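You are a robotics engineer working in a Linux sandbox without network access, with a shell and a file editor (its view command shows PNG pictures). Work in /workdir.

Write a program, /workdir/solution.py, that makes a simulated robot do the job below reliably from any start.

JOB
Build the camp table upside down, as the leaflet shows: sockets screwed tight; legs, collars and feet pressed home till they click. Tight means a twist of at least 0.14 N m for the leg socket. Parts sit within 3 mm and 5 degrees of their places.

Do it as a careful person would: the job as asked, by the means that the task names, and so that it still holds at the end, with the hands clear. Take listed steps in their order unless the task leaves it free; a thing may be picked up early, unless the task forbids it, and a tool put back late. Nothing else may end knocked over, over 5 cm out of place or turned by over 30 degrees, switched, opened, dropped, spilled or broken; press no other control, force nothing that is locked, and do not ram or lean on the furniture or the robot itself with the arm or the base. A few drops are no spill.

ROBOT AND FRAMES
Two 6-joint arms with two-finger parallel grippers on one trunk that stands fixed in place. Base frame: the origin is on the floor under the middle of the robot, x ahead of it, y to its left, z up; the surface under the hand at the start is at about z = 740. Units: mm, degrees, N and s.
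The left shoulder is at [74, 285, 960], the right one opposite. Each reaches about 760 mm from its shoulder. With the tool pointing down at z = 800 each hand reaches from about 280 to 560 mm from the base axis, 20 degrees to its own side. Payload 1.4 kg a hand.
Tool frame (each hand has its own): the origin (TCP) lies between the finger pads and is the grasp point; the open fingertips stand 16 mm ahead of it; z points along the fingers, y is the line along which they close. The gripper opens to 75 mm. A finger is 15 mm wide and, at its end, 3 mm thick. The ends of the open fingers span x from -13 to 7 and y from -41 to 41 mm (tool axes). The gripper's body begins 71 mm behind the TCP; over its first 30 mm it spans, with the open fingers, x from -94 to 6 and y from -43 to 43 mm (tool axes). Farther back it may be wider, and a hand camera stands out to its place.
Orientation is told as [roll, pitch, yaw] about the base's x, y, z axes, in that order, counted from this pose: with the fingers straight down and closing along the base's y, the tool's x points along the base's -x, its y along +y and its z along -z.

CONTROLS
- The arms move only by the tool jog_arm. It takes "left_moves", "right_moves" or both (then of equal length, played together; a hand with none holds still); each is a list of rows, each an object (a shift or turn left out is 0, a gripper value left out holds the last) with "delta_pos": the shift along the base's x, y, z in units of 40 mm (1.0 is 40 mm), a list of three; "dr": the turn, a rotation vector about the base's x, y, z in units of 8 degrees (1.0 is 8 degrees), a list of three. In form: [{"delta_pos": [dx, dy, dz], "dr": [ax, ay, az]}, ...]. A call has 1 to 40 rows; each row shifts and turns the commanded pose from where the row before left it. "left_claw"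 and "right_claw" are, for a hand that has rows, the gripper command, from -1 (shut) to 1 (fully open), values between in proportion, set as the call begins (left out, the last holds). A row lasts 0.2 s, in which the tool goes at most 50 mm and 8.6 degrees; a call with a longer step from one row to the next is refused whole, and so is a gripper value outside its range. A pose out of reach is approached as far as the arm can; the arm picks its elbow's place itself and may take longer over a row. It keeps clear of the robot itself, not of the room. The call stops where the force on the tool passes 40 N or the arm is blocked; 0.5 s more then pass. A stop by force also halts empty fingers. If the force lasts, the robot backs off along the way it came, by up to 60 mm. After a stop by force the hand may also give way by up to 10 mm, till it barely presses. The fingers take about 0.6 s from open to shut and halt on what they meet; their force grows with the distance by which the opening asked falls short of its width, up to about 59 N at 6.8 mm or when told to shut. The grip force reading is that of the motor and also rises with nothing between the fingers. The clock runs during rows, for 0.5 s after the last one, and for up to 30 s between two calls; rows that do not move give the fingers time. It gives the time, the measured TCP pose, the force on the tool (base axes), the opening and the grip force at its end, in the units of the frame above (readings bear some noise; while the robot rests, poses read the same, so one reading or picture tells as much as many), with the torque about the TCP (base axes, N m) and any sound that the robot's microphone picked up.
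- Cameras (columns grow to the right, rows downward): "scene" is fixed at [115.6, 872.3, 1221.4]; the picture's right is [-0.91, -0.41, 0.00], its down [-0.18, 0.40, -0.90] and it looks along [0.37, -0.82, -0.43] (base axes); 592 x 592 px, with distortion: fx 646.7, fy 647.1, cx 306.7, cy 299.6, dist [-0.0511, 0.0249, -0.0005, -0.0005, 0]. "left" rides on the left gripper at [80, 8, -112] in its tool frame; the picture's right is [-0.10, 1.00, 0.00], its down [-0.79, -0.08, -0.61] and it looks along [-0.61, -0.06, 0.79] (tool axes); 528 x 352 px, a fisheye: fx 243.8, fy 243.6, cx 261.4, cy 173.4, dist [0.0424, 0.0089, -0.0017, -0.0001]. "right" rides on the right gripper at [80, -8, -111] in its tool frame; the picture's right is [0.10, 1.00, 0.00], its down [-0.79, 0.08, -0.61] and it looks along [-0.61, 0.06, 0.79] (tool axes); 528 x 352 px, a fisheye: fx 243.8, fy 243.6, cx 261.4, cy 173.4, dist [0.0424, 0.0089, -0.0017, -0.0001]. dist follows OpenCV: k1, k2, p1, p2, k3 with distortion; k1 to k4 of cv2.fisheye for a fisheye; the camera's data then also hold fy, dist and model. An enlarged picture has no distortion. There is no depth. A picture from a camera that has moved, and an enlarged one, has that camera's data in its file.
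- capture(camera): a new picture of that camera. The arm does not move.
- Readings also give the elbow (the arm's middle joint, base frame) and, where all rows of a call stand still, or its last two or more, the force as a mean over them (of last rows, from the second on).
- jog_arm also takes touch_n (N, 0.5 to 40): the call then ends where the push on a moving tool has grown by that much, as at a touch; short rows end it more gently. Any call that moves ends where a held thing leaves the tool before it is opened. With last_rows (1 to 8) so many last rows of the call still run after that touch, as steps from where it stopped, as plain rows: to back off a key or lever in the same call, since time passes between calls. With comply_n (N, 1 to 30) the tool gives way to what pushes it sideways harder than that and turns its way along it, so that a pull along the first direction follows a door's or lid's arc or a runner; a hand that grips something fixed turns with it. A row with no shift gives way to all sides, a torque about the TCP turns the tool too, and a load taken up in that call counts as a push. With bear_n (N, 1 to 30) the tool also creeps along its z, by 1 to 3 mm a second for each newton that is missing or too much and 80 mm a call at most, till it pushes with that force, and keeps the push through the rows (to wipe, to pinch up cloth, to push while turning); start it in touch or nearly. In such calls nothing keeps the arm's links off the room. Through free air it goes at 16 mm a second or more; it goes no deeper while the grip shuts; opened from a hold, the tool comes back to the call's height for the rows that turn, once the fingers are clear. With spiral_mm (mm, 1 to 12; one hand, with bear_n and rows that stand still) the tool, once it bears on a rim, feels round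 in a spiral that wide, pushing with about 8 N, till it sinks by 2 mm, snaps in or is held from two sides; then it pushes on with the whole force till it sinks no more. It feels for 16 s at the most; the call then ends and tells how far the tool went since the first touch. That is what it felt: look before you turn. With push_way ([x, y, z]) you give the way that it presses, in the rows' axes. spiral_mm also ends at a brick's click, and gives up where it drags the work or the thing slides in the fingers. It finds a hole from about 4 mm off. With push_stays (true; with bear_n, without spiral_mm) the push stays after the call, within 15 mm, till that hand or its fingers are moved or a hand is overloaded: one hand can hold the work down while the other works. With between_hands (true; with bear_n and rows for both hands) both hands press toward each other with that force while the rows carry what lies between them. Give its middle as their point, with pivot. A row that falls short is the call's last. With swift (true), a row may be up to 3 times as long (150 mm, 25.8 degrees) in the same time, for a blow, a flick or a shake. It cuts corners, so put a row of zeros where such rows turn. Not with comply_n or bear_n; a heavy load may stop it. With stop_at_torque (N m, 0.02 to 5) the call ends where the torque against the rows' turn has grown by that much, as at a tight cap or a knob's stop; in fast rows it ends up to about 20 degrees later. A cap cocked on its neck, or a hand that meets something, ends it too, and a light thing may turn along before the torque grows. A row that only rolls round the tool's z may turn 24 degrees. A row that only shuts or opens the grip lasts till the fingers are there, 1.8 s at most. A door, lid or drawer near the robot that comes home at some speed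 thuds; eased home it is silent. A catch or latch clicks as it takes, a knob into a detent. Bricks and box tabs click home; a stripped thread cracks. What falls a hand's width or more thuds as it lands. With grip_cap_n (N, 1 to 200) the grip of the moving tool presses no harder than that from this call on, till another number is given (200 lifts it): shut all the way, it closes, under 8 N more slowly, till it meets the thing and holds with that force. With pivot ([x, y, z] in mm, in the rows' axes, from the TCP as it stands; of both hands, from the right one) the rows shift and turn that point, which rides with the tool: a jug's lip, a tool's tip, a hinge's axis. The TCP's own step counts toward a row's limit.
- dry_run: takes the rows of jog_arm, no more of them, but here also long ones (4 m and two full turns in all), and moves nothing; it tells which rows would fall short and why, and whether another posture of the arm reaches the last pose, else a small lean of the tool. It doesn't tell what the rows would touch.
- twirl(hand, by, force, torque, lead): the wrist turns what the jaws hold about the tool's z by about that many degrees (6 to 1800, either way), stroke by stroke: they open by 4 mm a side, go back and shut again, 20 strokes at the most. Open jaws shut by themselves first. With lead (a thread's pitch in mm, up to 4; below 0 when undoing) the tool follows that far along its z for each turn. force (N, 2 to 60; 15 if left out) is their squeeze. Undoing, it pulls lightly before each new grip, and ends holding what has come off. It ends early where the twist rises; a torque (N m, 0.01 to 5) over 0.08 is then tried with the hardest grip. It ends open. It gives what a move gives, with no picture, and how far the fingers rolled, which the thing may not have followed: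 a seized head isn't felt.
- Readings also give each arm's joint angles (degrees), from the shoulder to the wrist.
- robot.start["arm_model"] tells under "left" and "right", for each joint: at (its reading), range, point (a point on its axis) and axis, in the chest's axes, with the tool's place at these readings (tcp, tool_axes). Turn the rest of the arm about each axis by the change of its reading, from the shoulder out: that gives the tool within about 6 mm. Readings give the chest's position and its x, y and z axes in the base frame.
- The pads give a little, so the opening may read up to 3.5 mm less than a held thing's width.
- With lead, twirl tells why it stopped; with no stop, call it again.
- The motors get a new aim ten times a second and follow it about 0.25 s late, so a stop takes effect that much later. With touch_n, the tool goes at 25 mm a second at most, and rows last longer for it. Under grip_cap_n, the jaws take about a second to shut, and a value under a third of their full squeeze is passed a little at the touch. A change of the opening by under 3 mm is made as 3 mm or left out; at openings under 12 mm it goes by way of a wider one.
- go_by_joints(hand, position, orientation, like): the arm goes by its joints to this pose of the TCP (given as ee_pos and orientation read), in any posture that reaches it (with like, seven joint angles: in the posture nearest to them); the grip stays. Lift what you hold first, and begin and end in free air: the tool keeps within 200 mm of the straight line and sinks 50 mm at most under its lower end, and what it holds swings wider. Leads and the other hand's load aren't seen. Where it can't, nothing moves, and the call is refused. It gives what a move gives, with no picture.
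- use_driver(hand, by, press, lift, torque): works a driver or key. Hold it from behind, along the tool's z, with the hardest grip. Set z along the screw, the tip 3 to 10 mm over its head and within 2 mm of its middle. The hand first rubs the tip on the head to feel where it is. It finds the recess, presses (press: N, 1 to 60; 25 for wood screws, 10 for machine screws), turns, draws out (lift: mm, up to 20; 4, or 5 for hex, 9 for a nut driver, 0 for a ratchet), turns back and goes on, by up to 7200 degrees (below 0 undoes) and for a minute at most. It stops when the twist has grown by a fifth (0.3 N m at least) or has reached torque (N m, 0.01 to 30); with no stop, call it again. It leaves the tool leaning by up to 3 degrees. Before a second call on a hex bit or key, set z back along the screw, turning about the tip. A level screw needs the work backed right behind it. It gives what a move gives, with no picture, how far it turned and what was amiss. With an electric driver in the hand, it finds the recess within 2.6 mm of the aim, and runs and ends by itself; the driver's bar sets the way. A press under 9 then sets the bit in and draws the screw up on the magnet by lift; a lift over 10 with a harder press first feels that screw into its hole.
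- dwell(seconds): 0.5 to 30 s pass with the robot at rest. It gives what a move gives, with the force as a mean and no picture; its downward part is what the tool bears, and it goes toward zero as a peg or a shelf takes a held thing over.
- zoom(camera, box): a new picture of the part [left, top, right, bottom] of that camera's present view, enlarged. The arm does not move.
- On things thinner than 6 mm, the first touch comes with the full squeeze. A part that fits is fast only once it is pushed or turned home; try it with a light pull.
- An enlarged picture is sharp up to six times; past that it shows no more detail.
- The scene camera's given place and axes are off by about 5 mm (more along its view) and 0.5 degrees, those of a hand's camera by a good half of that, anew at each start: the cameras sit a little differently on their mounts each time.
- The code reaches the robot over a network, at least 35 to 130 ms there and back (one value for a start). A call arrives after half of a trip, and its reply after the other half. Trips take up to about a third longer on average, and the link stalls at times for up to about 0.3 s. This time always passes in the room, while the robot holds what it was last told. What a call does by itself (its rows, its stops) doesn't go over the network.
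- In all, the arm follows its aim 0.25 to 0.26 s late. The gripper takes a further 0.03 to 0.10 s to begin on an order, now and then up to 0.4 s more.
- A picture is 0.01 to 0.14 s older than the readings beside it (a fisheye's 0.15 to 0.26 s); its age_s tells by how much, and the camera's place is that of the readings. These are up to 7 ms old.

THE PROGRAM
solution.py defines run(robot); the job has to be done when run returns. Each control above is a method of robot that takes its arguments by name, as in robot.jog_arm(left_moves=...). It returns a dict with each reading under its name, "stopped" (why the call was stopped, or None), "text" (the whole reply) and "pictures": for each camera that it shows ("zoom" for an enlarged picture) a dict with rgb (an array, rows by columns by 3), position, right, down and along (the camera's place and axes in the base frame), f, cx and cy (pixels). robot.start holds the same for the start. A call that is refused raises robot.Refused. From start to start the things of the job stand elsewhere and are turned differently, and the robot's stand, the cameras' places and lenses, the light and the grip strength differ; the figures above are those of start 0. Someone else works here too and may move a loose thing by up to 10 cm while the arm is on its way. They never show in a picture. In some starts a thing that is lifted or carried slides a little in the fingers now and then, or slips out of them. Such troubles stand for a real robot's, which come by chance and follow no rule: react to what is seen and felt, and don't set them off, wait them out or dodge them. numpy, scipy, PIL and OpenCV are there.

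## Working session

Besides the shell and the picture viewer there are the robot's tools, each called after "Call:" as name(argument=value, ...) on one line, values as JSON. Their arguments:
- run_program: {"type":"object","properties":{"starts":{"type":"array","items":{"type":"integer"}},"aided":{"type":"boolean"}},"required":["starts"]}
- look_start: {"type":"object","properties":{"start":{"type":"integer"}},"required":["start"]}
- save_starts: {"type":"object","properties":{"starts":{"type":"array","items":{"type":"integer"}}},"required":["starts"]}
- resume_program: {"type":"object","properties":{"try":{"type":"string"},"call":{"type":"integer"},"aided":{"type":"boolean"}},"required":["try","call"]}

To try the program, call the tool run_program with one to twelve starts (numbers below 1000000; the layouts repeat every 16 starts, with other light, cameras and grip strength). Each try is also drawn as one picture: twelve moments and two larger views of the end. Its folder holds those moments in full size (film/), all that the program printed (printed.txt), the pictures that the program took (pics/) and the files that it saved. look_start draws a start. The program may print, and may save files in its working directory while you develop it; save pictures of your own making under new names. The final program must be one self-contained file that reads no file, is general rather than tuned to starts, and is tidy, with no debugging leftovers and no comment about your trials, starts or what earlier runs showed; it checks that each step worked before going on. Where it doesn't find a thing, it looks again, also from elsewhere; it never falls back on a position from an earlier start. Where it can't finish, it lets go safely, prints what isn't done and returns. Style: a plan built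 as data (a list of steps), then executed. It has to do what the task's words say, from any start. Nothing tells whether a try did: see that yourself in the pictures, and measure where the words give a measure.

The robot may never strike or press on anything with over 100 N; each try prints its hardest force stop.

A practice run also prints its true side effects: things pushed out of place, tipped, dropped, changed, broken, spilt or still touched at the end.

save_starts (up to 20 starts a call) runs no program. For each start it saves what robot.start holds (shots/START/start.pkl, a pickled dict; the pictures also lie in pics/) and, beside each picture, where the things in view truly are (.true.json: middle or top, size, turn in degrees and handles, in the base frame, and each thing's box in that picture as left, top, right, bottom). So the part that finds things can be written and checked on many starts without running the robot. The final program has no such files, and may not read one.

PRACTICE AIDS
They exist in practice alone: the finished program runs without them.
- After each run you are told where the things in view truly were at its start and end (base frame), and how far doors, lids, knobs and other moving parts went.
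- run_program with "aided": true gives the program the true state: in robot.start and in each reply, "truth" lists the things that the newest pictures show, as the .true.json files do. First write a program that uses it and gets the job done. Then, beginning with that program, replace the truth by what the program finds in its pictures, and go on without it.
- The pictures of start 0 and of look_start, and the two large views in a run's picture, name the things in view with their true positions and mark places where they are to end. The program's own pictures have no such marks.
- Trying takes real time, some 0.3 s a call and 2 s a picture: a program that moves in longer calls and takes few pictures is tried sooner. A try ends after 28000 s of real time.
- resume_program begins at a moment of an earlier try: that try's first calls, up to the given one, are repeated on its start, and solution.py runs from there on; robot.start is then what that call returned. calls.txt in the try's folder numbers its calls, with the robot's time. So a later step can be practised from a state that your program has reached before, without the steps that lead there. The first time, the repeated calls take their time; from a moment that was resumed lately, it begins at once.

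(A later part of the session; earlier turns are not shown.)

```bash
cd /workdir; cat src/g_plan.py src/h_find.py
```

```text
# ---------------------------------------------------------------- grips, routes and paths

BACK_OFF = 36.0
REGRIP = 1.2
EYE = pose(rotation(-37.6 * EY) @ rotation(90 * UP), (80, 0, -112))


@dataclass
class Grasp:
    """The tool's pose in a part's frame, the width held, the opening to come with, and how poor a hold it is."""
    frame: np.ndarray
    width: float
    opening: float
    cost: float


def in_view(points, width):
    """Whether the hand's camera has a free sight of these tool-frame points."""
    local = carry(inverse(EYE), points)
    framed = np.abs(np.arctan2(local[:, :2], local[:, 2:])) < np.radians([50, 37])
    free = angle((points - EYE[:3, 3]) * [1, 0, 1], UP) < (50 if width > 11 else 27)
    return framed.all(-1) & free


def rod_grasps(shape):
    """Pinches of a brace's rod, deep ones for a cradle and shallow ones for a level surface."""
    low, high, width = shape.bands[0]
    found = []
    for turn, roll, tilt, floor in itertools.product((0, 180), range(-45, 46, 15), range(-45, 46, 15), (-4.5, 1.7)):
        opening = width + (14 if abs(roll) < 20 and floor < 0 else 7)
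        tool = shift(z=5) @ spin(EX, roll) @ pointing(turn, tilt, (0, 0, 0))
        lowest = carry(tool, block((-5.6, -opening / 2 - 2.7, 0), (7, opening / 2 + 2.7, 0)))[:, 2].min()
        reach = min(7.0, (lowest - floor) / -tool[2, 2])
        grip = reach + 6 * math.tan(math.radians(abs(tilt)))
        cost = abs(roll) / 60 + abs(tilt) / 150 + 2 / max(grip, 0.1) + 1.0 * (floor > 0)
        found += [Grasp(shift(along) @ tool @ shift(z=reach - 16), width, opening, cost + abs(along) / 120)
                  for along in np.linspace(low + 16, high - 16, 5) if grip > 3]
    return found


@functools.cache
def grasps(kind):
    """A spread of pinches in which the fingers have a line of contact and touch nothing else."""
    shape = SHAPES[kind]
    if shape.rod:
        return rod_grasps(shape)
    body, sections, found = Obstacles([], shape.cylinders), np.array(FINGER)[::-1], []
    for (low, high, width), tilt in itertools.product(shape.bands, range(-140, 141, 10)):
        line = balls(np.outer(np.arange(low + 0.25, high, 0.5), UP), 0)
        cover = hand_balls(round(width + 1.5))
        fingers, rest = cover[cover[:, 3] <= 2] * [1, 1, 1, 0], cover[cover[:, 3] > 2]
        short = high - low < 25
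        heights = spaced(low - 2, high + 2, 1) if short else spaced(low + 9, high - 9, 25)
        tools = np.array([pointing(0, tilt, (0, 0, height)) @ shift(z=-depth) for height in heights for depth in (2, 6, 9.5)])
        x, _, z = np.moveaxis(carry_balls(inverse(tools), line)[..., :3], -1, 0)
        inside = np.minimum(np.minimum(16 - z, 7 - x), 0.8 * (x - np.interp(z, sections[:, 0], sections[:, 1])))
        contact = np.minimum(np.sum(np.clip((inside - 1) / 3, 0, 1) * (z > -25), -1) / 2, 14)
        placed = carry_balls(tools, fingers)
        fine = (contact > 3.4) & (body.gap(placed) > 0) & (body.gap(carry_balls(tools, rest)) > 3)
        if abs(tilt) < 70:
            fine &= placed[..., 2].min(-1) > 2.4
        tips = (tools @ shift(z=16))[:, :3, 3]
        merit = np.where(fine, contact + 0.02 * (tips[:, 2] - 5 * np.abs(tips[:, 0])), -np.inf)
        for _ in range(4):
            k = merit.argmax()
            if np.isfinite(merit[k]):
                unseen = not in_view(carry(inverse(tools[k]), [[0, 0, shape.middle[2] * short]]), width)[0]
                found.append(Grasp(tools[k], width, width + 14, 4 / contact[k] + 1.5 * unseen))
                merit[norm(tips - tips[k]) < (2.9 if short else 12)] = -np.inf
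    if kind == "socket":
        found += [Grasp(shift(*shape.middle) @ spin(EX, side) @ pointing(0, 0, (0, 0, 13)), 40, 54, 0.9) for side in (-90, 90)]
    return found


def strain(joints, least=3.0):
    room = joint_room(joints)
    return np.where(room > least, np.maximum(0, 1 - room / 18), np.inf) + np.abs(joints[..., 4:] - [90, 0]).sum(-1) / 300


class Stance:
    """A pose of a part, and what each way of coming and going there costs each hand.

    The costs, by grasp and symmetry, begin as hopeful guesses and are checked on demand.
    """

    def __init__(self, world, part, frame, rise, force=0.0, extra=0.0, spare=0.0, choices=None):
        self.world, self.part, self.frame, self.rise = world, part, frame, rise
        self.force, self.extra, self.spare = force, extra, spare
        self.grasps = choices or grasps(part.kind)
        self.tools = frame @ SHAPES[part.kind].symmetries @ np.array([grasp.frame for grasp in self.grasps])[:, None]
        self.openings = np.array([grasp.opening for grasp in self.grasps])
        heights = self.tools[..., 2, :] @ np.array([(7, 0, 16, 1), (-5.6, 0, 16, 1), (-94, 0, -63, 1), (87, 0, -120, 1)]).T
        sideways = np.abs(self.tools[..., 2, 1])
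        tips = heights[..., :2].min(-1) - sideways * (self.openings[:, None] / 2 + 2.7)
        body = np.minimum(heights[..., 2] - 43 * sideways, heights[..., 3] - 23) + BOARD_THICK
        above = np.minimum(tips, body) > world.level(carry(frame, SHAPES[part.kind].middle), -20) + 1.5
        self.costs, self.checked, self.obstacles = {}, {}, {}
        for hand in HANDS:
            self.costs[hand], self.checked[hand] = np.full(above.shape, np.inf), np.zeros(above.shape, bool)
            guess = world.belief.guess_joints(hand, np.array([self.tools[above], moved(self.tools[above], rise * UP)]))
            self.costs[hand][above] = strain(guess, -3).max(0) + extra

    def check(self, hand, indices, count=3):
        """Checks the most hopeful symmetries of these grasps for reach and clearance, also on the way up and back."""
        costs, world = self.costs[hand], self.world
        best = np.argsort(costs[indices], axis=1)[:, :count]
        rows, columns = np.repeat(indices, best.shape[1]), best.ravel()
        fresh = np.isfinite(costs[rows, columns]) & ~self.checked[hand][rows, columns]
        rows, columns = rows[fresh], columns[fresh]
        if not len(rows):
            return
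        if hand not in self.obstacles:
            self.obstacles[hand] = world.obstacles(hand, self.part, later=True)
        tools = self.tools[rows, columns]
        ways = [moved(tools, share * self.rise * UP) for share in (0, 0.5, 1)] + [tools @ shift(z=-share * BACK_OFF) for share in (0.5, 1)]
        joints = world.belief.joints_for(hand, np.array(ways), 2)
        pressed = joints[0] + wind_up(hand, joints[0], -self.force * UP, tools[:, :3, 3])
        found = strain(joints, 3 + self.spare).max(0) + self.extra
        found += np.where(joint_room(pressed) > 0, norm(pressed - joints[0]) / 20, 3)
        least = np.full(len(rows), np.inf)
        for posture, opening in itertools.product(joints, set(self.openings[rows])):
            alive = np.isfinite(found) & (least > 1.5) & (self.openings[rows] == opening)
            if alive.any():
                gaps = world.gaps(self.obstacles[hand], hand, posture[alive], opening, spare=self.spare)
                least[alive] = np.minimum(least[alive], gaps)
        found += 0.5 * np.maximum(0, 1 - least / 10) + 1.0 * np.maximum(0, 1 - least / 4)
        costs[rows, columns] = np.where(least > 1.5, found, np.inf)
        self.checked[hand][rows, columns] = True

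    def hopes(self):
        """Costs by hand, grasp and symmetry; unchecked ones count as a little worse than guessed."""
        return np.array([self.costs[hand] + 0.3 * ~self.checked[hand] for hand in HANDS])

    def best(self, hand):
        """The cheapest cost and tool pose for one hand."""
        while True:
            hopes = self.hopes()[HANDS.index(hand)]
            g, k = np.unravel_index(hopes.argmin(), hopes.shape)
            if np.isinf(hopes[g, k]) or self.checked[hand][g, k]:
                return hopes[g, k], self.tools[g, k]
            self.check(hand, np.argsort(hopes.min(1))[:8])


@dataclass
class Move:
    """One grip; pick is the tool's pose in the part's frame."""
    hand: str
    grasp: Grasp
    pick: np.ndarray
    target: Stance


def cheapest_moves(start, stops, goals, limit=np.inf):
    """The cheapest chain of grips from a stance to a goal, by way of any stops, and its cost."""
    nodes = [start, *stops, *goals]
    own = np.array([grasp.cost for grasp in start.grasps]) + REGRIP
    hopes = np.array([node.hopes().min(-1) for node in nodes], np.float32)
    lengths = np.array([(hope + own + hopes).min((1, 2)) for hope in hopes])
    while True:
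        graph = np.where(np.isfinite(lengths), lengths, 0)
        graph[-len(goals):] = 0
        costs, before = dijkstra(graph, indices=0, return_predecessors=True)
        path = [len(nodes) - len(goals) + costs[-len(goals):].argmin()]
        if not costs[path[0]] < limit:
            return [], np.inf
        while path[0]:
            path.insert(0, before[path[0]])
        moves = []
        for i, j in zip(path, path[1:]):
            both = hopes[i] + own + hopes[j]
            h, g = np.unravel_index(both.argmin(), both.shape)
            hand, picks = HANDS[h], {k: nodes[k].hopes()[h, g].argmin() for k in (i, j)}
            if all(nodes[k].checked[hand][g, picks[k]] for k in (i, j)):
                moves.append(Move(hand, start.grasps[g], inverse(nodes[i].frame) @ nodes[i].tools[g, picks[i]], nodes[j]))
                continue
            for k in (i, j):
                nodes[k].check(hand, np.argsort(both[h])[:min(8, np.isfinite(both[h]).sum())])
                hopes[k] = nodes[k].hopes().min(-1)
                lengths[k] = lengths[:, k] = (hopes[k] + own + hopes).min((1, 2))
            break
        else:
            return moves, costs[path[-1]]


def free_spots(world, part, anchors, heading=0):
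    """Level places with room around them for a part, one near each anchor and well apart."""
    shape, board = SHAPES[part.kind], world.belief.board
    length = 2 * shape.rod or shape.height * (part.kind == "leg")
    reach = 20 if length else shape.height / 2 + 12
    offsets = spaced(-length / 2, length / 2, 25)[:, None] * (rotation(heading * UP) @ EX)
    spots = carry(board, [(x, y, 0) for x in range(-130, 131, 13) for y in range(-520, 400, 13)])
    ends = spots[:, None] + offsets[[0, len(offsets) // 2, -1]]
    spots[:, 2] = world.level(ends, reach + 4).max(1)
    spots = spots[spots[:, 2] == world.level(ends, -reach - 4).min(1)]
    obstacles = world.obstacles(skip=part, surfaces=False)
    room = obstacles.gap(balls(spots[:, None] + offsets + 12 * UP, reach).reshape(len(spots), -1, 4))
    wide = obstacles.gap(balls(spots + 90 * UP, 60)[:, None])
    costs, chosen = np.where(room > 4, -room / 25 - wide / 50, np.inf), []
    for anchor in anchors:
        if np.isfinite(costs).any():
            chosen.append(spots[np.argmin(costs + norm((spots - anchor)[:, :2]) / 150)])
            costs[norm(spots - chosen[-1]) < 45] = np.inf
    return chosen


def stages(world, part, goal, choices=None):
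    """Stances in which a part can be set down to be gripped anew."""
    shape, board, top = SHAPES[part.kind], world.belief.board, world.belief.top
    anchors = np.array([(*xy, goal[2]) for xy in ((420, 0), (420, -220), goal[:2], (400, 120), (450, 300))])
    if shape.rod:
        frames = [board @ shift(0, y, 7) for kind, y in CRADLES if kind == part.kind]
        if part.kind == "short brace":
            frames += [top @ shift(0, y, home("long brace", 0)[2, 3] + 8.5) for y in (0, -50, 50)]
        frames += [resting(part.kind, 0, heading, spot) for heading in (0, 90, 45, 135)
                   for spot in free_spots(world, part, anchors, heading)]
    elif part.kind == "leg":
        frames = [resting(part.kind, 90, heading + turn, spot) for heading in range(0, 180, 30)
                  for spot in free_spots(world, part, anchors[:2], heading) for turn in (0, 180)]
    else:
        spots = free_spots(world, part, np.vstack([anchors] * 2))
        frames = [resting(part.kind, 0, 0, spot) for spot in spots]
        frames += [resting(part.kind, shape.tilts[1], heading, spot) for spot in spots[:2] for heading in range(0, 360, 45)]
    taken = [world.frame(other) for other in world.parts if other.kind == part.kind and other.base not in HANDS]
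    for frame in frames:
        if all(norm(other[:3, 3] - frame[:3, 3]) > 20 or angle(other[:3, 2], frame[:3, 2]) > 20 for other in taken):
            yield Stance(world, part, frame, 40, spare=3, choices=choices)


def route(world, part, goals):
    """The moves that take a part to one of its goals; none if there is no way."""
    start = Stance(world, part, world.frame(part), 30)
    moves, cost = cheapest_moves(start, [], goals)
    if cost > 4.5:
        longer, _ = cheapest_moves(start, list(stages(world, part, goals[0].frame[:3, 3])), goals, cost - 0.5)
        moves = longer or moves
    return moves


def longest_stroke(world, part, frame):
    """The hand, the grasp and the clockwise run of spins, in degrees, that turn a socket best."""
    upper = {round(angle(grasp.frame[:3, 2], -UP)): grasp for grasp in grasps(part.kind)[::-1]
             if grasp.frame[2, 3] > 25 and grasp.frame[0, 2] >= 0 and grasp.frame[2, 2] < -0.45}
    stance, best = Stance(world, part, frame, 5, choices=list(upper.values())), (0.0, None)
    for hand in HANDS:
        stance.check(hand, np.arange(len(upper)), 36)
        for (tilt, grasp), costs in zip(upper.items(), stance.costs[hand]):
            for first, count in itertools.product(range(36), range(4, 19)):
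                merit = np.sum(1.3 - costs[(first - np.arange(count)) % 36]) * (1 - tilt / 120)
                if merit > best[0]:
                    best = (merit, (hand, grasp, 10.0 * (first - np.arange(count))))
    return best[1]


def joint_span(start, end):
    """About how far the hand travels between two postures, in mm."""
    return norm((end - start) * [9, 8, 6, 4, 3.5, 2.5])


def find_path(world, hand, goal, width, load=None, margin=18.0):
    """Joint waypoints to a goal posture, by way of raised postures where the straight way is blocked."""
    start, obstacles = world.arms[hand].joints, world.obstacles(hand)
    ends = np.array([start, goal])
    tight = world.gaps(obstacles, hand, ends, width, load) - 1.5

    @functools.cache
    def free(i, j):
        samples = np.linspace(nodes[i], nodes[j], 2 + int(joint_span(nodes[i], nodes[j]) / 12))
        needed = np.minimum(margin, (tight + 0.15 * joint_span(ends, samples[:, None])).min(-1))
        return all((world.gaps(obstacles, hand, samples[k::4], width, load) >= needed[k::4]).all()
                   for k in range(min(4, len(samples))))

    tools = world.belief.tool(hand, ends)
    lifts = [np.array([0, -a, -b, c, 0, 0]) for a, b, c in ((12, 0, 6), (25, 0, 12), (25, 20, 30), (45, -10, 20))]
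    near = [[joints + lift for lift in lifts]
            + [world.belief.joints_for(hand, moved(tool, up * UP - back * unit((tool[:3, 3] - MOUNT[hand]) * [1, 1, 0])), 2)
               for up, back in ((40, 0), (90, 0), (150, 0), (40, 60), (110, 70), (200, 80))]
            + [world.belief.joints_for(hand, tool @ shift(z=-70), 2)] for joints, tool in zip(ends, tools)]
    nodes = [start, goal] + [joints for side in near for joints in side if joint_room(joints) > 1]
    nodes += list(np.clip(np.random.default_rng().normal(ends.mean(0) - [0, 25, 5, 0, 0, 0], [20, 15, 20, 25, 20, 30], (12, 6)),
                          JOINT_LOW + 5, JOINT_HIGH - 5))
    nodes = np.array(nodes)
    usable = np.r_[True, True, world.gaps(obstacles, hand, nodes[2:], width, load) > min(margin, tight.min() + 5)]
    lengths = np.where(usable & usable[:, None], joint_span(nodes, nodes[:, None]) + 40, np.inf)
    while True:
        _, before = dijkstra(np.where(np.isfinite(lengths), lengths, 0), indices=1, return_predecessors=True)
        if before[0] < 0:
            raise Setback(f"no clear path for the {hand} arm")
        path = [0]
        while path[-1] != 1:
            path.append(before[path[-1]])
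        blocked = next((edge for edge in zip(path, path[1:]) if not free(*edge)), None)
        if blocked is None:
            return nodes[path[1:]]
        lengths[blocked], lengths[blocked[::-1]] = np.inf, np.inf


def viewpoints(world, hand, target, distance, seen_from=(), skip=None):
    """Postures from which a hand's camera has a free, steep view of a point, best first."""
    turns = np.array([pointing(heading, tilt, (0, 0, 0)) for heading in range(-120, 121, 15) for tilt in range(-15, 61, 10)])
    rays = np.concatenate([turns[:, :3, :3] @ rotation(-a * EY)[:, 2] for a in (12, 27)] * 3)
    ranges = np.repeat(distance * np.array([1, 1.3, 1.7]), len(rays) // 3)
    eyes = target - rays * ranges[:, None]
    turns = np.concatenate([turns] * 6)
    tools = moved(turns, eyes - turns[:, :3, :3] @ EYE[:3, 3])
    joints = world.belief.joints_for(hand, tools, 2)
    costs = (strain(joints) + angle(rays, -UP) / 40 + ranges / distance + np.abs(joints[:, 4:] - [90, 0]).sum(-1) / 150
             + joint_span(joints, world.arms[hand].joints) / 1500)
    for eye in seen_from:
        costs += 2 * np.maximum(0, 1 - angle(rays, target - eye) / 30)
    order = np.argsort(costs)[:min(120, np.isfinite(costs).sum())]
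    if not len(order):
        return []
    sights = target - rays[order, None] * np.linspace(25, ranges[order], 30).T[..., None]
    hidden = world.obstacles(hand, skip, surfaces=False, later=True).gap(np.concatenate([sights, np.full((len(order), 30, 1), 12)], -1)) < 0
    clear = world.gaps(world.obstacles(hand, later=True), hand, joints[order], OPEN) > 20
    return [joints[k] for _, k in sorted(zip((costs[order] + 1.5 * hidden)[clear], order[clear]))]


# ---------------------------------------------------------------- finding loose parts

STOCK = {"socket": 4, "leg": 4, "long brace": 2, "short brace": 2, "collar": 4, "foot": 4}
GOOD_FIT = 0.6


def disc(diameter):
    return cv2.getStructuringElement(cv2.MORPH_ELLIPSE, (diameter, diameter))


def suspects(world, view):
    """Places where something stands out from the table, clearest first, with the kinds it may be."""
    xs, ys = np.arange(TABLE_LOW[0] - 4, 330, 2.0), np.arange(TABLE_LOW[1] + 10, TABLE_HIGH[1], 2.0)
    ground = carry(world.belief.board, np.stack(np.broadcast_arrays(xs[:, None], ys[None], 4.0), -1))
    pixels, rays = view.project(ground), ground - view.frame[:3, 3]
    colour = view.sample(view.image, pixels)
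    seen = (view.sample(view.hidden, pixels, 1) == 0) & (angle(rays, -UP) < 52) & (angle(rays, view.frame[:3, 2]) < 55)
    light = np.log(colour.max(-1) + 10) * seen
    darkness = cv2.morphologyEx(light.astype(np.float32), cv2.MORPH_BLACKHAT, disc(27))
    cues = [(tint(colour, "blue") - 0.4, ["collar"]), (tint(colour, "orange") - 0.9, ["leg"]),
            (darkness / 0.3 * greyness(colour), ["socket", "foot", "long brace", "short brace"])]
    found = []
    for cue, kinds in cues:
        cue = cv2.morphologyEx((cue * seen).astype(np.float32), cv2.MORPH_OPEN, disc(3))
        cue = cv2.GaussianBlur(cue, (0, 0), 2.0)
        for i, j in np.argwhere((cue > 0.45) & (cue == cv2.dilate(cue, disc(19)))):
            near = (slice(max(i - 9, 0), i + 10), slice(max(j - 9, 0), j + 10))
            found.append((cue[i, j], np.average(ground[near], (0, 1), cue[near].clip(0) ** 2), kinds))
    return [entry[1:] for entry in sorted(found, key=lambda entry: -entry[0])]


def leans(kind, frame):
    return min(abs(angle(frame[:3, 2], UP) - tilt) for tilt in SHAPES[kind].tilts) > 7


def refine(world, view, kind, frame):
    """Fits a part that rests on the table, starting from a close guess."""
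    tilt = 6 if leans(kind, frame) else 0.7
    return fit_shape([view], SHAPES[kind].pieces, world.rest(kind, frame), doubt([tilt, tilt, 4], [1.5, 1.5, 0.8]),
                     SHAPES[kind].middle)


def identify(world, view, point, kinds):
    """The kind and fit that best explain what lies at a point, in any pose that it can rest in."""
    def guesses(tilts):
        return [(kind, world.rest(kind, resting(kind, tilt, heading, point))) for kind in kinds for tilt in tilts(kind)
                for heading in (range(0, 360, 12) if tilt % 180 else [0])]

    def fits(candidates, count):
        chosen = []
        for _, kind, frame in search(view, candidates, 22):
            if len(chosen) < count and all(kind != other or angle(frame[:3, 2], known[:3, 2]) > 25 for other, known in chosen):
                chosen.append((kind, frame))
        return [(kind, refine(world, view, kind, frame)) for kind, frame in chosen]

    def merit(entry):
        kind, fit = entry
        return fit.quality + 0.05 * (kind == "socket") + 0.05 * (fit.frame[2, 2] > 0.9) - 0.06 * leans(kind, fit.frame)

    found = fits(guesses(lambda kind: SHAPES[kind].tilts), 4)
    if world.level(point, 30) != world.level(point, -30):
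        found += fits(guesses(lambda kind: (20, 40, 60, 78, 112, 128)), 2)
    return max(found, key=merit)
```

```bash
cd /workdir; cat src/i_skills.py; cat dev/tail.py; cat dev/o; ls dev runs
```

```text
# ---------------------------------------------------------------- the work


@dataclass(frozen=True)
class Step:
    kind: str
    slot: int
    action: str


class Builder:
    def __init__(self, robot):
        pictures = robot.start["pictures"]
        seats = {hand: inverse(read_pose(robot.start, hand)) @ camera_pose(pictures[hand]) for hand in HANDS}
        self.robot, self.belief = robot, Belief(seats)
        self.arms = {hand: Arm(robot, hand, self.belief) for hand in HANDS}
        self.world = World(self.belief, self.arms)
        self.parked = set()

    # ---- getting about

    def travel(self, arm, joints):
        if arm.hand in self.parked or len(self.parked) == 0:
            self.park(self.arms["left" if arm.hand == "right" else "right"])
        self.drive(arm, joints)

    def drive(self, arm, joints):
        part = self.world.held(arm.hand)
        self.parked.discard(arm.hand)
        arm.follow(find_path(self.world, arm.hand, joints, arm.width, part and (part.kind, part.local)))

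    def park(self, arm):
        if arm.hand not in self.parked:
            self.drive(arm, PARKED[arm.hand])
            self.parked.add(arm.hand)

    # ---- looking

    def look(self, arm):
        """Takes a wide picture and corrects the belief from it."""
        view = arm.capture()
        self.world.mask(view)
        view.share = self.belief.observe(view, arm.hand, arm.joints)
        return view

    def lookouts(self, hand, target, distance, count, skip=None):
        """Takes a hand's camera to several views of a point and yields each wide picture."""
        arm, eyes = self.arms[hand], []
        for _ in range(count):
            for joints in viewpoints(self.world, hand, target, distance, eyes, skip)[:3]:
                try:
                    self.travel(arm, joints)
                except Setback:
                    continue
                view = self.look(arm)
                eyes.append(view.frame[:3, 3])
                yield view
                break

    def close_up(self, arm, points, skip):
        view = arm.zoom(points)
        self.world.mask(view, skip, view.distance(np.mean(points, 0)) + 5)
        return view

    def get_bearings(self):
        """Finds the top, and calibrates both arms and their cameras against it."""
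        pictures = self.robot.start["pictures"]
        views = [arm.view(pictures[hand]) for hand, arm in self.arms.items()]
        self.belief.begin(find_top(views + [View(pictures["scene"], camera_pose(pictures["scene"]))], BOARD_HEIGHT))
        for hand, arm in self.arms.items():
            self.look(arm)
        for hand, arm in self.arms.items():
            middle = self.belief.top[:3, 3] + (0, -60 * SIDE[hand], 0)
            for k, view in enumerate(self.lookouts(hand, middle, 260, 4)):
                if k == 0:
                    arm.find_fingers()

    def missing(self, kinds):
        return [kind for kind in kinds if sum(part.kind == kind for part in self.world.parts) < STOCK[kind]]

    def inspect(self, arm, view):
        """Identifies whatever stands out in a wide picture as a part that is still missing."""
        world = self.world
        for point, kinds in suspects(world, view)[:14]:
            if not self.missing(kinds) or self.part_at(point, 24):
                continue
            close = self.close_up(arm, point + block((-38, -38, -12), (38, 38, 20)), ())
            kind, fit = identify(world, close, point, [kind for kind in kinds if not SHAPES[kind].rod or self.missing([kind])])
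            if fit.quality > GOOD_FIT and self.missing([kind]) and not self.part_at(carry(fit.frame, SHAPES[kind].middle), 18):
                world.parts.append(Part(kind, "board", inverse(self.belief.board) @ fit.frame))

    def part_at(self, point, radius):
        return any(norm(carry(self.world.frame(part), SHAPES[part.kind].middle) - point) < radius for part in self.world.parts)

    def survey(self, kinds, first=None):
        """Looks over the table until all parts of these kinds are known."""
        places = [(-40, -280), (-60, -440), (-165, -130), (120, -470), (190, -300), (-165, -330), (-150, -530),
                  (-165, 60), (0, 0), (60, -540), (200, -420), (-165, 250), (0, 300), (140, 100), (0, 480)]
        targets = [carry(self.belief.board, (x, y, 0)) for x, y in places]
        for target in ([first] if first is not None else []) + targets:
            hand = "left" if target[1] > 60 else "right"
            for view in self.lookouts(hand, target, 230, 1) if self.missing(kinds) else ():
                self.inspect(self.arms[hand], view)

    def relocate(self, arm, part):
        """Measures a loose part again from close by."""
        world, shape, before = self.world, SHAPES[part.kind], self.world.frame(part)
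        middle = carry(before, shape.middle)
        if shape.height > 50 or shape.rod:
            view = self.close_up(arm, carry(before, shape.vertices[::12]), [part])
            fit = fit_shape([view], shape.pieces, before, doubt(0.7, [2, 2, 0.7]))
        else:
            view = self.close_up(arm, middle + block((-25, -25, -15), (25, 25, 15)), [part])
            turns = (-12, -6, 0, 6, 12) if before[2, 2] < 0.99 else (0,)
            guesses = [(part.kind, pose(at=middle) @ spin(UP, turn) @ moved(before, -middle)) for turn in turns]
            fit = refine(world, view, part.kind, search(view, guesses, 10)[0][2])
        if fit.quality < GOOD_FIT - 0.1:
            world.parts.remove(part)
            self.lost_at = middle
            raise Setback(f"a {part.kind} isn't where it was")
        world.put(part, fit.frame, part.base)

    def measure_hold(self, arm, part):
        """Measures how a part sits in the fingers, where it may have slid or swung."""
        shape, tool, before = SHAPES[part.kind], arm.tool, self.world.frame(part)
        view = self.close_up(arm, carry(before, shape.vertices[::12]), [part])
        covariance = doubt([0.3, 3, 0.3], [0.7, 0.3, 0.7], tool[:3, :3]) + doubt(0, [0, 0, 2.5])
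        fit = fit_shape([view], shape.pieces, before, covariance, inverse(part.local)[:3, 3])
        self.world.put(part, fit.frame, arm.hand)

    def sight(self, arm, kind, slot):
        """Corrects the belief from an enlarged picture of what a part is to be put on."""
        under = [self.world.fitted("socket" if kind == "leg" else "leg", k) for k in corners_of(kind, slot)]
        fixed = [(SHAPES[part.kind].pieces, part.local) for part in under if part]
        fixed = fixed if kind != "socket" else [(SHAPES["stud"].pieces, home(kind, slot))]
        mouth = self.belief.top @ home(kind, slot) @ shift(z=SEATS[kind][1] - 10)
        view = arm.zoom(carry(mouth, block((-20 - SHAPES[kind].rod, -20, -20), (20 + SHAPES[kind].rod, 20, 20))))
        self.world.mask(view, under + [slot], view.distance(mouth[:3, 3]) + 5)
        return self.belief.observe(view, arm.hand, arm.joints, fixed)

    # ---- handling

    def pick(self, part, move):
        arm, grasp, world = self.arms[move.hand], move.grasp, self.world
        arm.grip(grasp.opening)
        self.travel(arm, self.belief.joints_for(arm.hand, world.frame(part) @ move.pick @ shift(z=-BACK_OFF)))
        self.look(arm)
        self.relocate(arm, part)
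        tool = world.frame(part) @ move.pick
        arm.slide(tool @ shift(z=-22), within=1.2)
        arm.slide(tool, within=0.7)
        error = (inverse(arm.tool) @ tool)[:3, 3]
        arm.grip(0)
        if not -4.5 < arm.width - grasp.width < 2.5:
            arm.grip(grasp.opening)
            arm.slide(arm.tool @ shift(z=-BACK_OFF), within=0)
            raise Setback(f"the fingers didn't close on the {part.kind} as they should")
        part.base, part.local = arm.hand, shift(*error * (1, 0, 1)) @ inverse(move.pick)
        arm.opening = grasp.opening
        arm.slide(moved(arm.tool, 30 * UP), within=0)
        return arm

    def pose_for(self, arm, part, stance):
        """The pose of a held part in a stance, spun as suits the hand best."""
        hold = Grasp(inverse(part.local), arm.width, arm.opening, 0)
        cost, tool = Stance(self.world, part, stance.frame, stance.rise, stance.force, choices=[hold]).best(arm.hand)
        if np.isinf(cost):
            raise Setback(f"the {part.kind} can't be put there as it is held")
        return tool @ part.local

    def hover(self, arm, part, stance, base):
        """Carries a held part over a stance; returns its pose there relative to the board or the top."""
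        place = inverse(self.world.base(base)) @ self.pose_for(arm, part, stance)
        above = moved(self.world.base(base) @ place, stance.rise * UP) @ inverse(part.local)
        self.travel(arm, self.belief.joints_for(arm.hand, above))
        self.look(arm)
        self.measure_hold(arm, part)
        return place

    def release(self, arm, part, frame, base):
        arm.grip(arm.opening)
        self.world.put(part, frame, base)
        arm.aim = arm.reading
        arm.slide(arm.tool @ shift(z=-BACK_OFF), within=0)

    def set_down(self, arm, part, stance):
        base = "top" if self.world.level(stance.frame[:3, 3]) > self.belief.board[2, 3] else "board"
        place = self.hover(arm, part, stance, base)
        tool = self.world.base(base) @ place @ inverse(part.local)
        arm.slide(moved(tool, 5 * UP), within=1.0)
        arm.lower(tool, -2.0)
        arm.ease()
        self.release(arm, part, self.world.base(base) @ place, base)

    def goals(self, part, step):
        frame, travel = self.belief.top @ home(step.kind, step.slot), SEATS[step.kind][1]
        short = (0, 20, 40) if step.action == "thread" else (0,)
        return [Stance(self.world, part, moved(frame, up * UP), travel + 16 - up, 15 * (step.action == "press"), up / 25)
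                for up in short]

    def deliver(self, step):
        """Starts a part on its seat, regripping on the way as needed; ends holding it there."""
        target = (self.belief.top @ home(step.kind, step.slot))[:3, 3]
        for part in sorted(self.world.loose(step.kind), key=lambda part: norm(self.world.frame(part)[:3, 3] - target)):
            for _ in range(5):
                moves = route(self.world, part, self.goals(part, step))
                if not moves:
                    break
                arm = self.pick(part, moves[0])
                if len(moves) == 1:
                    self.insert(arm, part, step, moves[0].target)
                    return arm, part
                self.set_down(arm, part, moves[0].target)
        raise Setback(f"no {step.kind} can be reached")

    def insert(self, arm, part, step, stance):
        place = self.hover(arm, part, stance, "top")
        self.sight(arm, step.kind, step.slot)
        travel = SEATS[step.kind][1] - (place[2, 3] - home(step.kind, step.slot)[2, 3])
        for offset in [(0, 0), (1.6, 0), (-1.6, 0), (0, 1.6), (0, -1.6), (3.2, 0), (-3.2, 0)]:
            tool = self.belief.top @ place @ inverse(part.local)
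            ahead = unit(np.cross(tool[:3, 1], UP))
            tool = moved(tool, offset[0] * ahead + offset[1] * np.cross(UP, ahead))
            arm.slide(moved(tool, (travel + 4) * UP))
            if arm.lower(tool, travel - 8) < travel - 4.5:
                part.slot, arm.seat = step.slot, tool
                return
            arm.ease()
        raise Setback(f"the {part.kind} didn't go on")

    # ---- fastening

    def screw(self, step):
        part = self.world.fitted(step.kind, step.slot)
        seat = home(step.kind, step.slot)
        if part is None:
            arm, part = self.deliver(step)
            arm.ease()
            self.release(arm, part, self.belief.top @ seat @ shift(z=4), "top")
        hand, grasp, spins = longest_stroke(self.world, part, self.belief.top @ seat)
        arm, turned, stops = self.arms[hand], 0.0, 0
        arm.grip(grasp.opening)

        def tools(spins):
            return self.belief.top @ seat @ shift(z=max(0.0, 3.8 - turned / 288)) @ spin(UP, spins) @ grasp.frame

        self.travel(arm, self.belief.joints_for(hand, tools(spins[0]) @ shift(z=-BACK_OFF)))
        for _ in range(40):
            self.belief.loosen("top", [0.7, 2, 2])
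            self.look(arm)
            self.sight(arm, "leg", step.slot)
            arm.slide(tools(spins[0]), within=0.7)
            arm.grip(0)
            before = arm.tool
            run = np.arange(spins[0], spins[-1], -6.0) if not stops else spins[0] - np.arange(1, 9)
            try:
                arm.play(arm.reading_for(tools(run)), stop_at_torque=0.18 if stops else 0.15)
                stops = 0
            except Setback:
                if "torque" not in arm.reply["stopped"]:
                    raise
                stops += 1
            done = -twist_between(before, arm.tool)[2]
            turned += done
            arm.grip(grasp.opening)
            self.world.put(part, tools(0) @ inverse(grasp.frame), "top")
            if stops == 2:
                break
            self.belief.loosen("top", [0.7, 2, 2])
            self.look(arm)
            arm.aim = arm.reading
            arm.play(arm.reading_for(tools(np.linspace(spins[0] - done, spins[0], 2 + int(abs(done) / 8)))))
        arm.aim = arm.reading
        arm.slide(arm.tool @ shift(z=-BACK_OFF), within=0)
        self.belief.loosen("top", [2, 5, 5])
        self.look(arm)
        part.local, part.done = seat, stops == 2

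    def press(self, step):
        arm, part = self.deliver(step)
        arm.lower(arm.seat, 0)
        clicks = arm.clicks
        for force in range(3, 34, 3):
            arm.play([arm.pushing(moved(arm.seat, UP * (arm.tool[2, 3] - arm.seat[2, 3])), force)])
            if arm.clicks > clicks:
                break
        arm.ease()
        self.release(arm, part, self.belief.top @ home(step.kind, step.slot), "top")
        self.belief.loosen("top", [0.7, 2, 2])
        part.done = arm.clicks > clicks

    def thread(self, step):
        arm, part = self.deliver(step)
        arm.lower(arm.seat, 0)
        arm.ease()
        self.release(arm, part, self.belief.top @ home(step.kind, step.slot), "top")
        self.belief.loosen("top", [0.7, 2, 2])
        part.done = True

    def perform(self, step):
        self.survey([step.kind])
        getattr(self, step.action)(step)

    def build(self, steps):
        for step in steps:
            for _ in range(3):
                try:
                    self.perform(step)
                    break
                except Setback as setback:
                    print(setback)
                    if any(self.world.held(hand) for hand in HANDS):
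                        return
            else:
                return


PLAN = ([Step("socket", slot, "screw") for slot in (1, 3, 0, 2)]
        + [Step("leg", slot, "press") for slot in (1, 0, 3, 2)]
        + [Step("long brace", slot, "thread") for slot in (0, 2)]
        + [Step("short brace", slot, "thread") for slot in (0, 1)]
        + [Step("collar", slot, "press") for slot in (1, 0, 3, 2)]
        + [Step("foot", slot, "press") for slot in (1, 0, 3, 2)])


def run(robot):
    builder = Builder(robot)
    builder.get_bearings()
    builder.survey(STOCK)
    builder.build(PLAN)


# ================= dev harness
import sys,os,pickle,time,traceback,inspect as _insp
from PIL import Image
np.set_printoptions(precision=1,suppress=True,linewidth=200)
_NAMES={'leg socket':'socket','lock collar':'collar','rubber foot':'foot','table leg':'leg','long brace':'long brace','short brace':'short brace'}
class _R:
    def __init__(s,r): s.r=r;s.start=r.start;s.n=0;s.clock=0;s.truth=r.start.get('truth');s.pics=0
    def __getattr__(s,k):
        f=getattr(s.r,k)
        if k=='Refused': return f
        def g(**a):
            s.n+=1;o=f(**a);s.clock=o.get('clock',s.clock);s.pics+=k in('zoom','capture')
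            if o.get('truth'): s.truth=o['truth']
            return o
        return g
_G={}
def _log(*a): _G['f'].write(f"[{_G['r'].n} {_G['r'].clock:.0f}] "+'  '*_G.get('d',0)+' '.join(str(x) for x in a)+'\n')
def _fmt(x):
    if isinstance(x,Part): return f'<{x.kind} {x.base} {x.slot}>'
    if isinstance(x,Arm): return x.hand
    if isinstance(x,Stance): return f'S{x.frame[:3,3]}t{angle(x.frame[:3,2],UP):.0f}'
    if isinstance(x,Move): return f'M({x.hand} ga{angle(x.pick[:3,2],-UP):.0f}{"+-"[int(x.grasp.frame[0,2]<0)]} w{x.grasp.width} {x.grasp.frame[:3,3]} {_fmt(x.target)})'
    if isinstance(x,np.ndarray): return str(x[:3,3]) if x.shape==(4,4) else str(x) if x.size<8 else '..'
    if isinstance(x,(list,tuple)): return '['+' '.join(map(_fmt,x[:6]))+']'
    if isinstance(x,float): return f'{x:.2f}'
    if isinstance(x,View): return 'view'
    return str(x)[:90]
def _trace(cls,name):
    f=getattr(cls,name)
    def g(self,*a,**k):
        _log(name,*map(_fmt,a));_G['d']=_G.get('d',0)+1
        try:
            o=f(self,*a,**k)
            if o is not None and not isinstance(o,(Arm,tuple)): _log('=',_fmt(o))
            return o
        except Setback as e:
            if not getattr(e,'said',0): _log('SETBACK',e);e.said=1
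            raise
        finally: _G['d']-=1
    setattr(cls,name,g)
def _pic(v,lines,tag):
    im=np.clip(v.rgb*(150/max(np.percentile(v.rgb,80),40)),0,255).astype(np.uint8)
    cs,_=cv2.findContours(v.hidden,cv2.RETR_LIST,cv2.CHAIN_APPROX_NONE);cv2.drawContours(im,cs,-1,(255,255,0),1)
    for l in lines:
        for u in v.project(l.points): cv2.circle(im,(int(round(u[0])),int(round(u[1]))),1,(255,0,0),-1)
    os.makedirs('dbg',exist_ok=True);Image.fromarray(im).save(f"dbg/{_G['r'].n:04d}_{tag.replace(' ','')}.jpg",quality=88)
_fit=fit_shape
def fit_shape(views,pieces,frame,cov,pivot=(0,0,0),*a,**k):
    f=_fit(views,pieces,frame,cov,pivot,*a,**k);kind=next((n for n,s in SHAPES.items() if s.pieces is pieces),'x');who=sys._getframe(1).f_code.co_name
    if any(fr.function=='identify' for fr in _insp.stack(0)[1:6]): return f
    _log('fit',kind,carry(f.frame,pivot),f'tilt {angle(f.frame[:3,2],UP):.1f} q{f.quality:.2f} n{len(f.matched)} moved',twist_between(frame@shift(*pivot),f.frame@shift(*pivot)))
    _pic(views[0],[silhouette(v,pieces,f.frame) for v in views[:1]],who+'_'+kind);return f
_ident=identify
def identify(world,view,point,kinds):
    kind,f=_ident(world,view,point,kinds);_log('identify',point,kinds,'->',kind,carry(f.frame,SHAPES[kind].middle),f'tilt {angle(f.frame[:3,2],UP):.0f} q{f.quality:.2f}')
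    _pic(view,[silhouette(view,SHAPES[kind].pieces,f.frame)],'id_'+kind);return kind,f
_obs=Belief.observe
def _observe(self,view,hand,joints,fixed=()):
    rel=lambda:inverse(self.top)@self.tool(hand,joints);a=rel();o=_obs(self,view,hand,joints,fixed)
    _log('obs',hand[0],'zoom' if fixed else '',f'{o:.2f} tool/top moved',twist_between(a,rel()),'top',self.value('top'),'board',self.value('board'))
    if fixed or o<.3: _pic(view,[silhouette(view,p,self.top@pl) for p,pl in fixed]+[straight_edges(view,self.top,rim_runs(TOP_HALF,14,TOP_THICK,'green'),5)],'obs')
    return o
Belief.observe=_observe
_play=Arm.play
def _play2(self,aims,rest=1,**o):
    try: _play(self,aims,rest,**o)
    finally:
        r=self.reply;h=self.hand;who=sys._getframe(1).f_code.co_name
        extra=[l for l in r['text'].split('\n') if not l.startswith(('left_','right_','chest','clock')) and l.strip() and 'joints allow' not in l]
        F=np.array(r[h+'_force'])
        if who not in('settle','slide','follow') or extra or norm(F)>6:
            _log('.',who,self.tool[:3,3],'lag',twist_between(self.reading,self.aim),'F',F,'Mz',r[h+'_moment'][2],'w',r[h+'_grip_width'],*[e[:330] for e in extra])
Arm.play=_play2
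for _n,_f in list(vars(Builder).items()):
    if callable(_f) and _n[0]!='_' and not _insp.isgeneratorfunction(_f) and _n not in('look','close_up','missing','part_at','goals','drive','park','travel','pose_for'): _trace(Builder,_n)
for _n in('lower',): _trace(Arm,_n)
def _save(b,name):
    st={k:v for k,v in vars(b).items() if k not in('robot','arms','world','belief')}
    st['n_']=_G['r'].n;st['k_']=_G.get('k',0)
    pickle.dump((vars(b.belief),[vars(p) for p in b.world.parts],st,{h:{k:v for k,v in vars(a).items() if k not in('robot','belief')} for h,a in b.arms.items()},_G['start']),open(f'{name}.pkl','wb'));_log('CHECKPOINT',name,'pics',_G['r'].pics,'cpu',round(time.process_time()))
_perform=Builder.perform
def _perform2(self,step):
    _G['k']=k=PLAN.index(step)
    if not os.path.exists(f'cp{k:02d}.pkl'): _save(self,f'cp{k:02d}')
    return _perform(self,step)
Builder.perform=_perform2
_run=run
def run(robot):
    _G['f']=sys.stdout=open('out.txt','w',buffering=1);r=_G['r']=_R(robot);_G['start']={k:v for k,v in robot.start.items() if k!='truth'}
    try:
        if not RESUME: _run(r)
        else:
            bel,parts,st,arms,start=pickle.load(open(RESUME,'rb'));r.start=_G['start']=start;b=Builder(r);vars(b.belief).update(bel);b.world.parts=[Part(**p) for p in parts];vars(b).update(st)
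            for h in HANDS: vars(b.arms[h]).update(arms[h])
            k=int(RESUME[-6:-4]) if RESUME[-6:-4].isdigit() else st.get('k_',0);r.n=st.get('n_',0)
            if hasattr(b,'build'): b.build(PLAN[k:UNTIL])
            else:
                for step in PLAN[k:UNTIL]: b.perform(step)
            _save(b,f'cp{UNTIL or 20:02d}')
    except Exception: _log('CRASH',''.join(traceback.format_exc().splitlines(True)[-9:]))
    _log('END pics',r.pics,'cpu',round(time.process_time()))
#!/bin/bash
# usage: o run [from] [to] [all]
f=/workdir/runs/$1/out.txt
awk -v a=${2:-0} -v b=${3:-999999} '{n=substr($1,2)+0; if($1 ~ /^\[/) cur=n; if(cur>=a && cur<=b) print}' $f | { if [ -z "$4" ]; then grep -v -e ' obs ' -e ' \. ' -e 'relocate' -e 'measure_hold' -e 'hover ' -e '  = ' -e ' release' -e 'survey \[' -e 'inspect '; else cat; fi; } | sed -e 's/  */ /g' | cut -c1-${W:-190}
dev:
__pycache__
cam.py
dbg.py
fake.py
fingers.py
fiterr.py
kin.py
lib.py
loc0.py
loc005.pkl
mv.py
o
prof.py
stiff.py
sub.py
t1.py
t10.py
t2.py
t3.py
t4.py
t5.py
t6.py
t7.py
t8.py
t9.py
tail.py
x1.py
xp.py
z006.pkl

runs:
002_start1
003_start0
004_start0
005_start0
005_start15
006_start0
007_start0
008_start0
008_start1
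008_start2
008_start3
008_start4
008_start5
008_start6
008_start7
009_start0
009_start6
010_start6
011_start7
012_start7
013_start7
014_start1
014_start10
015_start0
015_start3
015_start6
015_start7
016_start7
017_start7
018_start7
019_start7
020_start7
```

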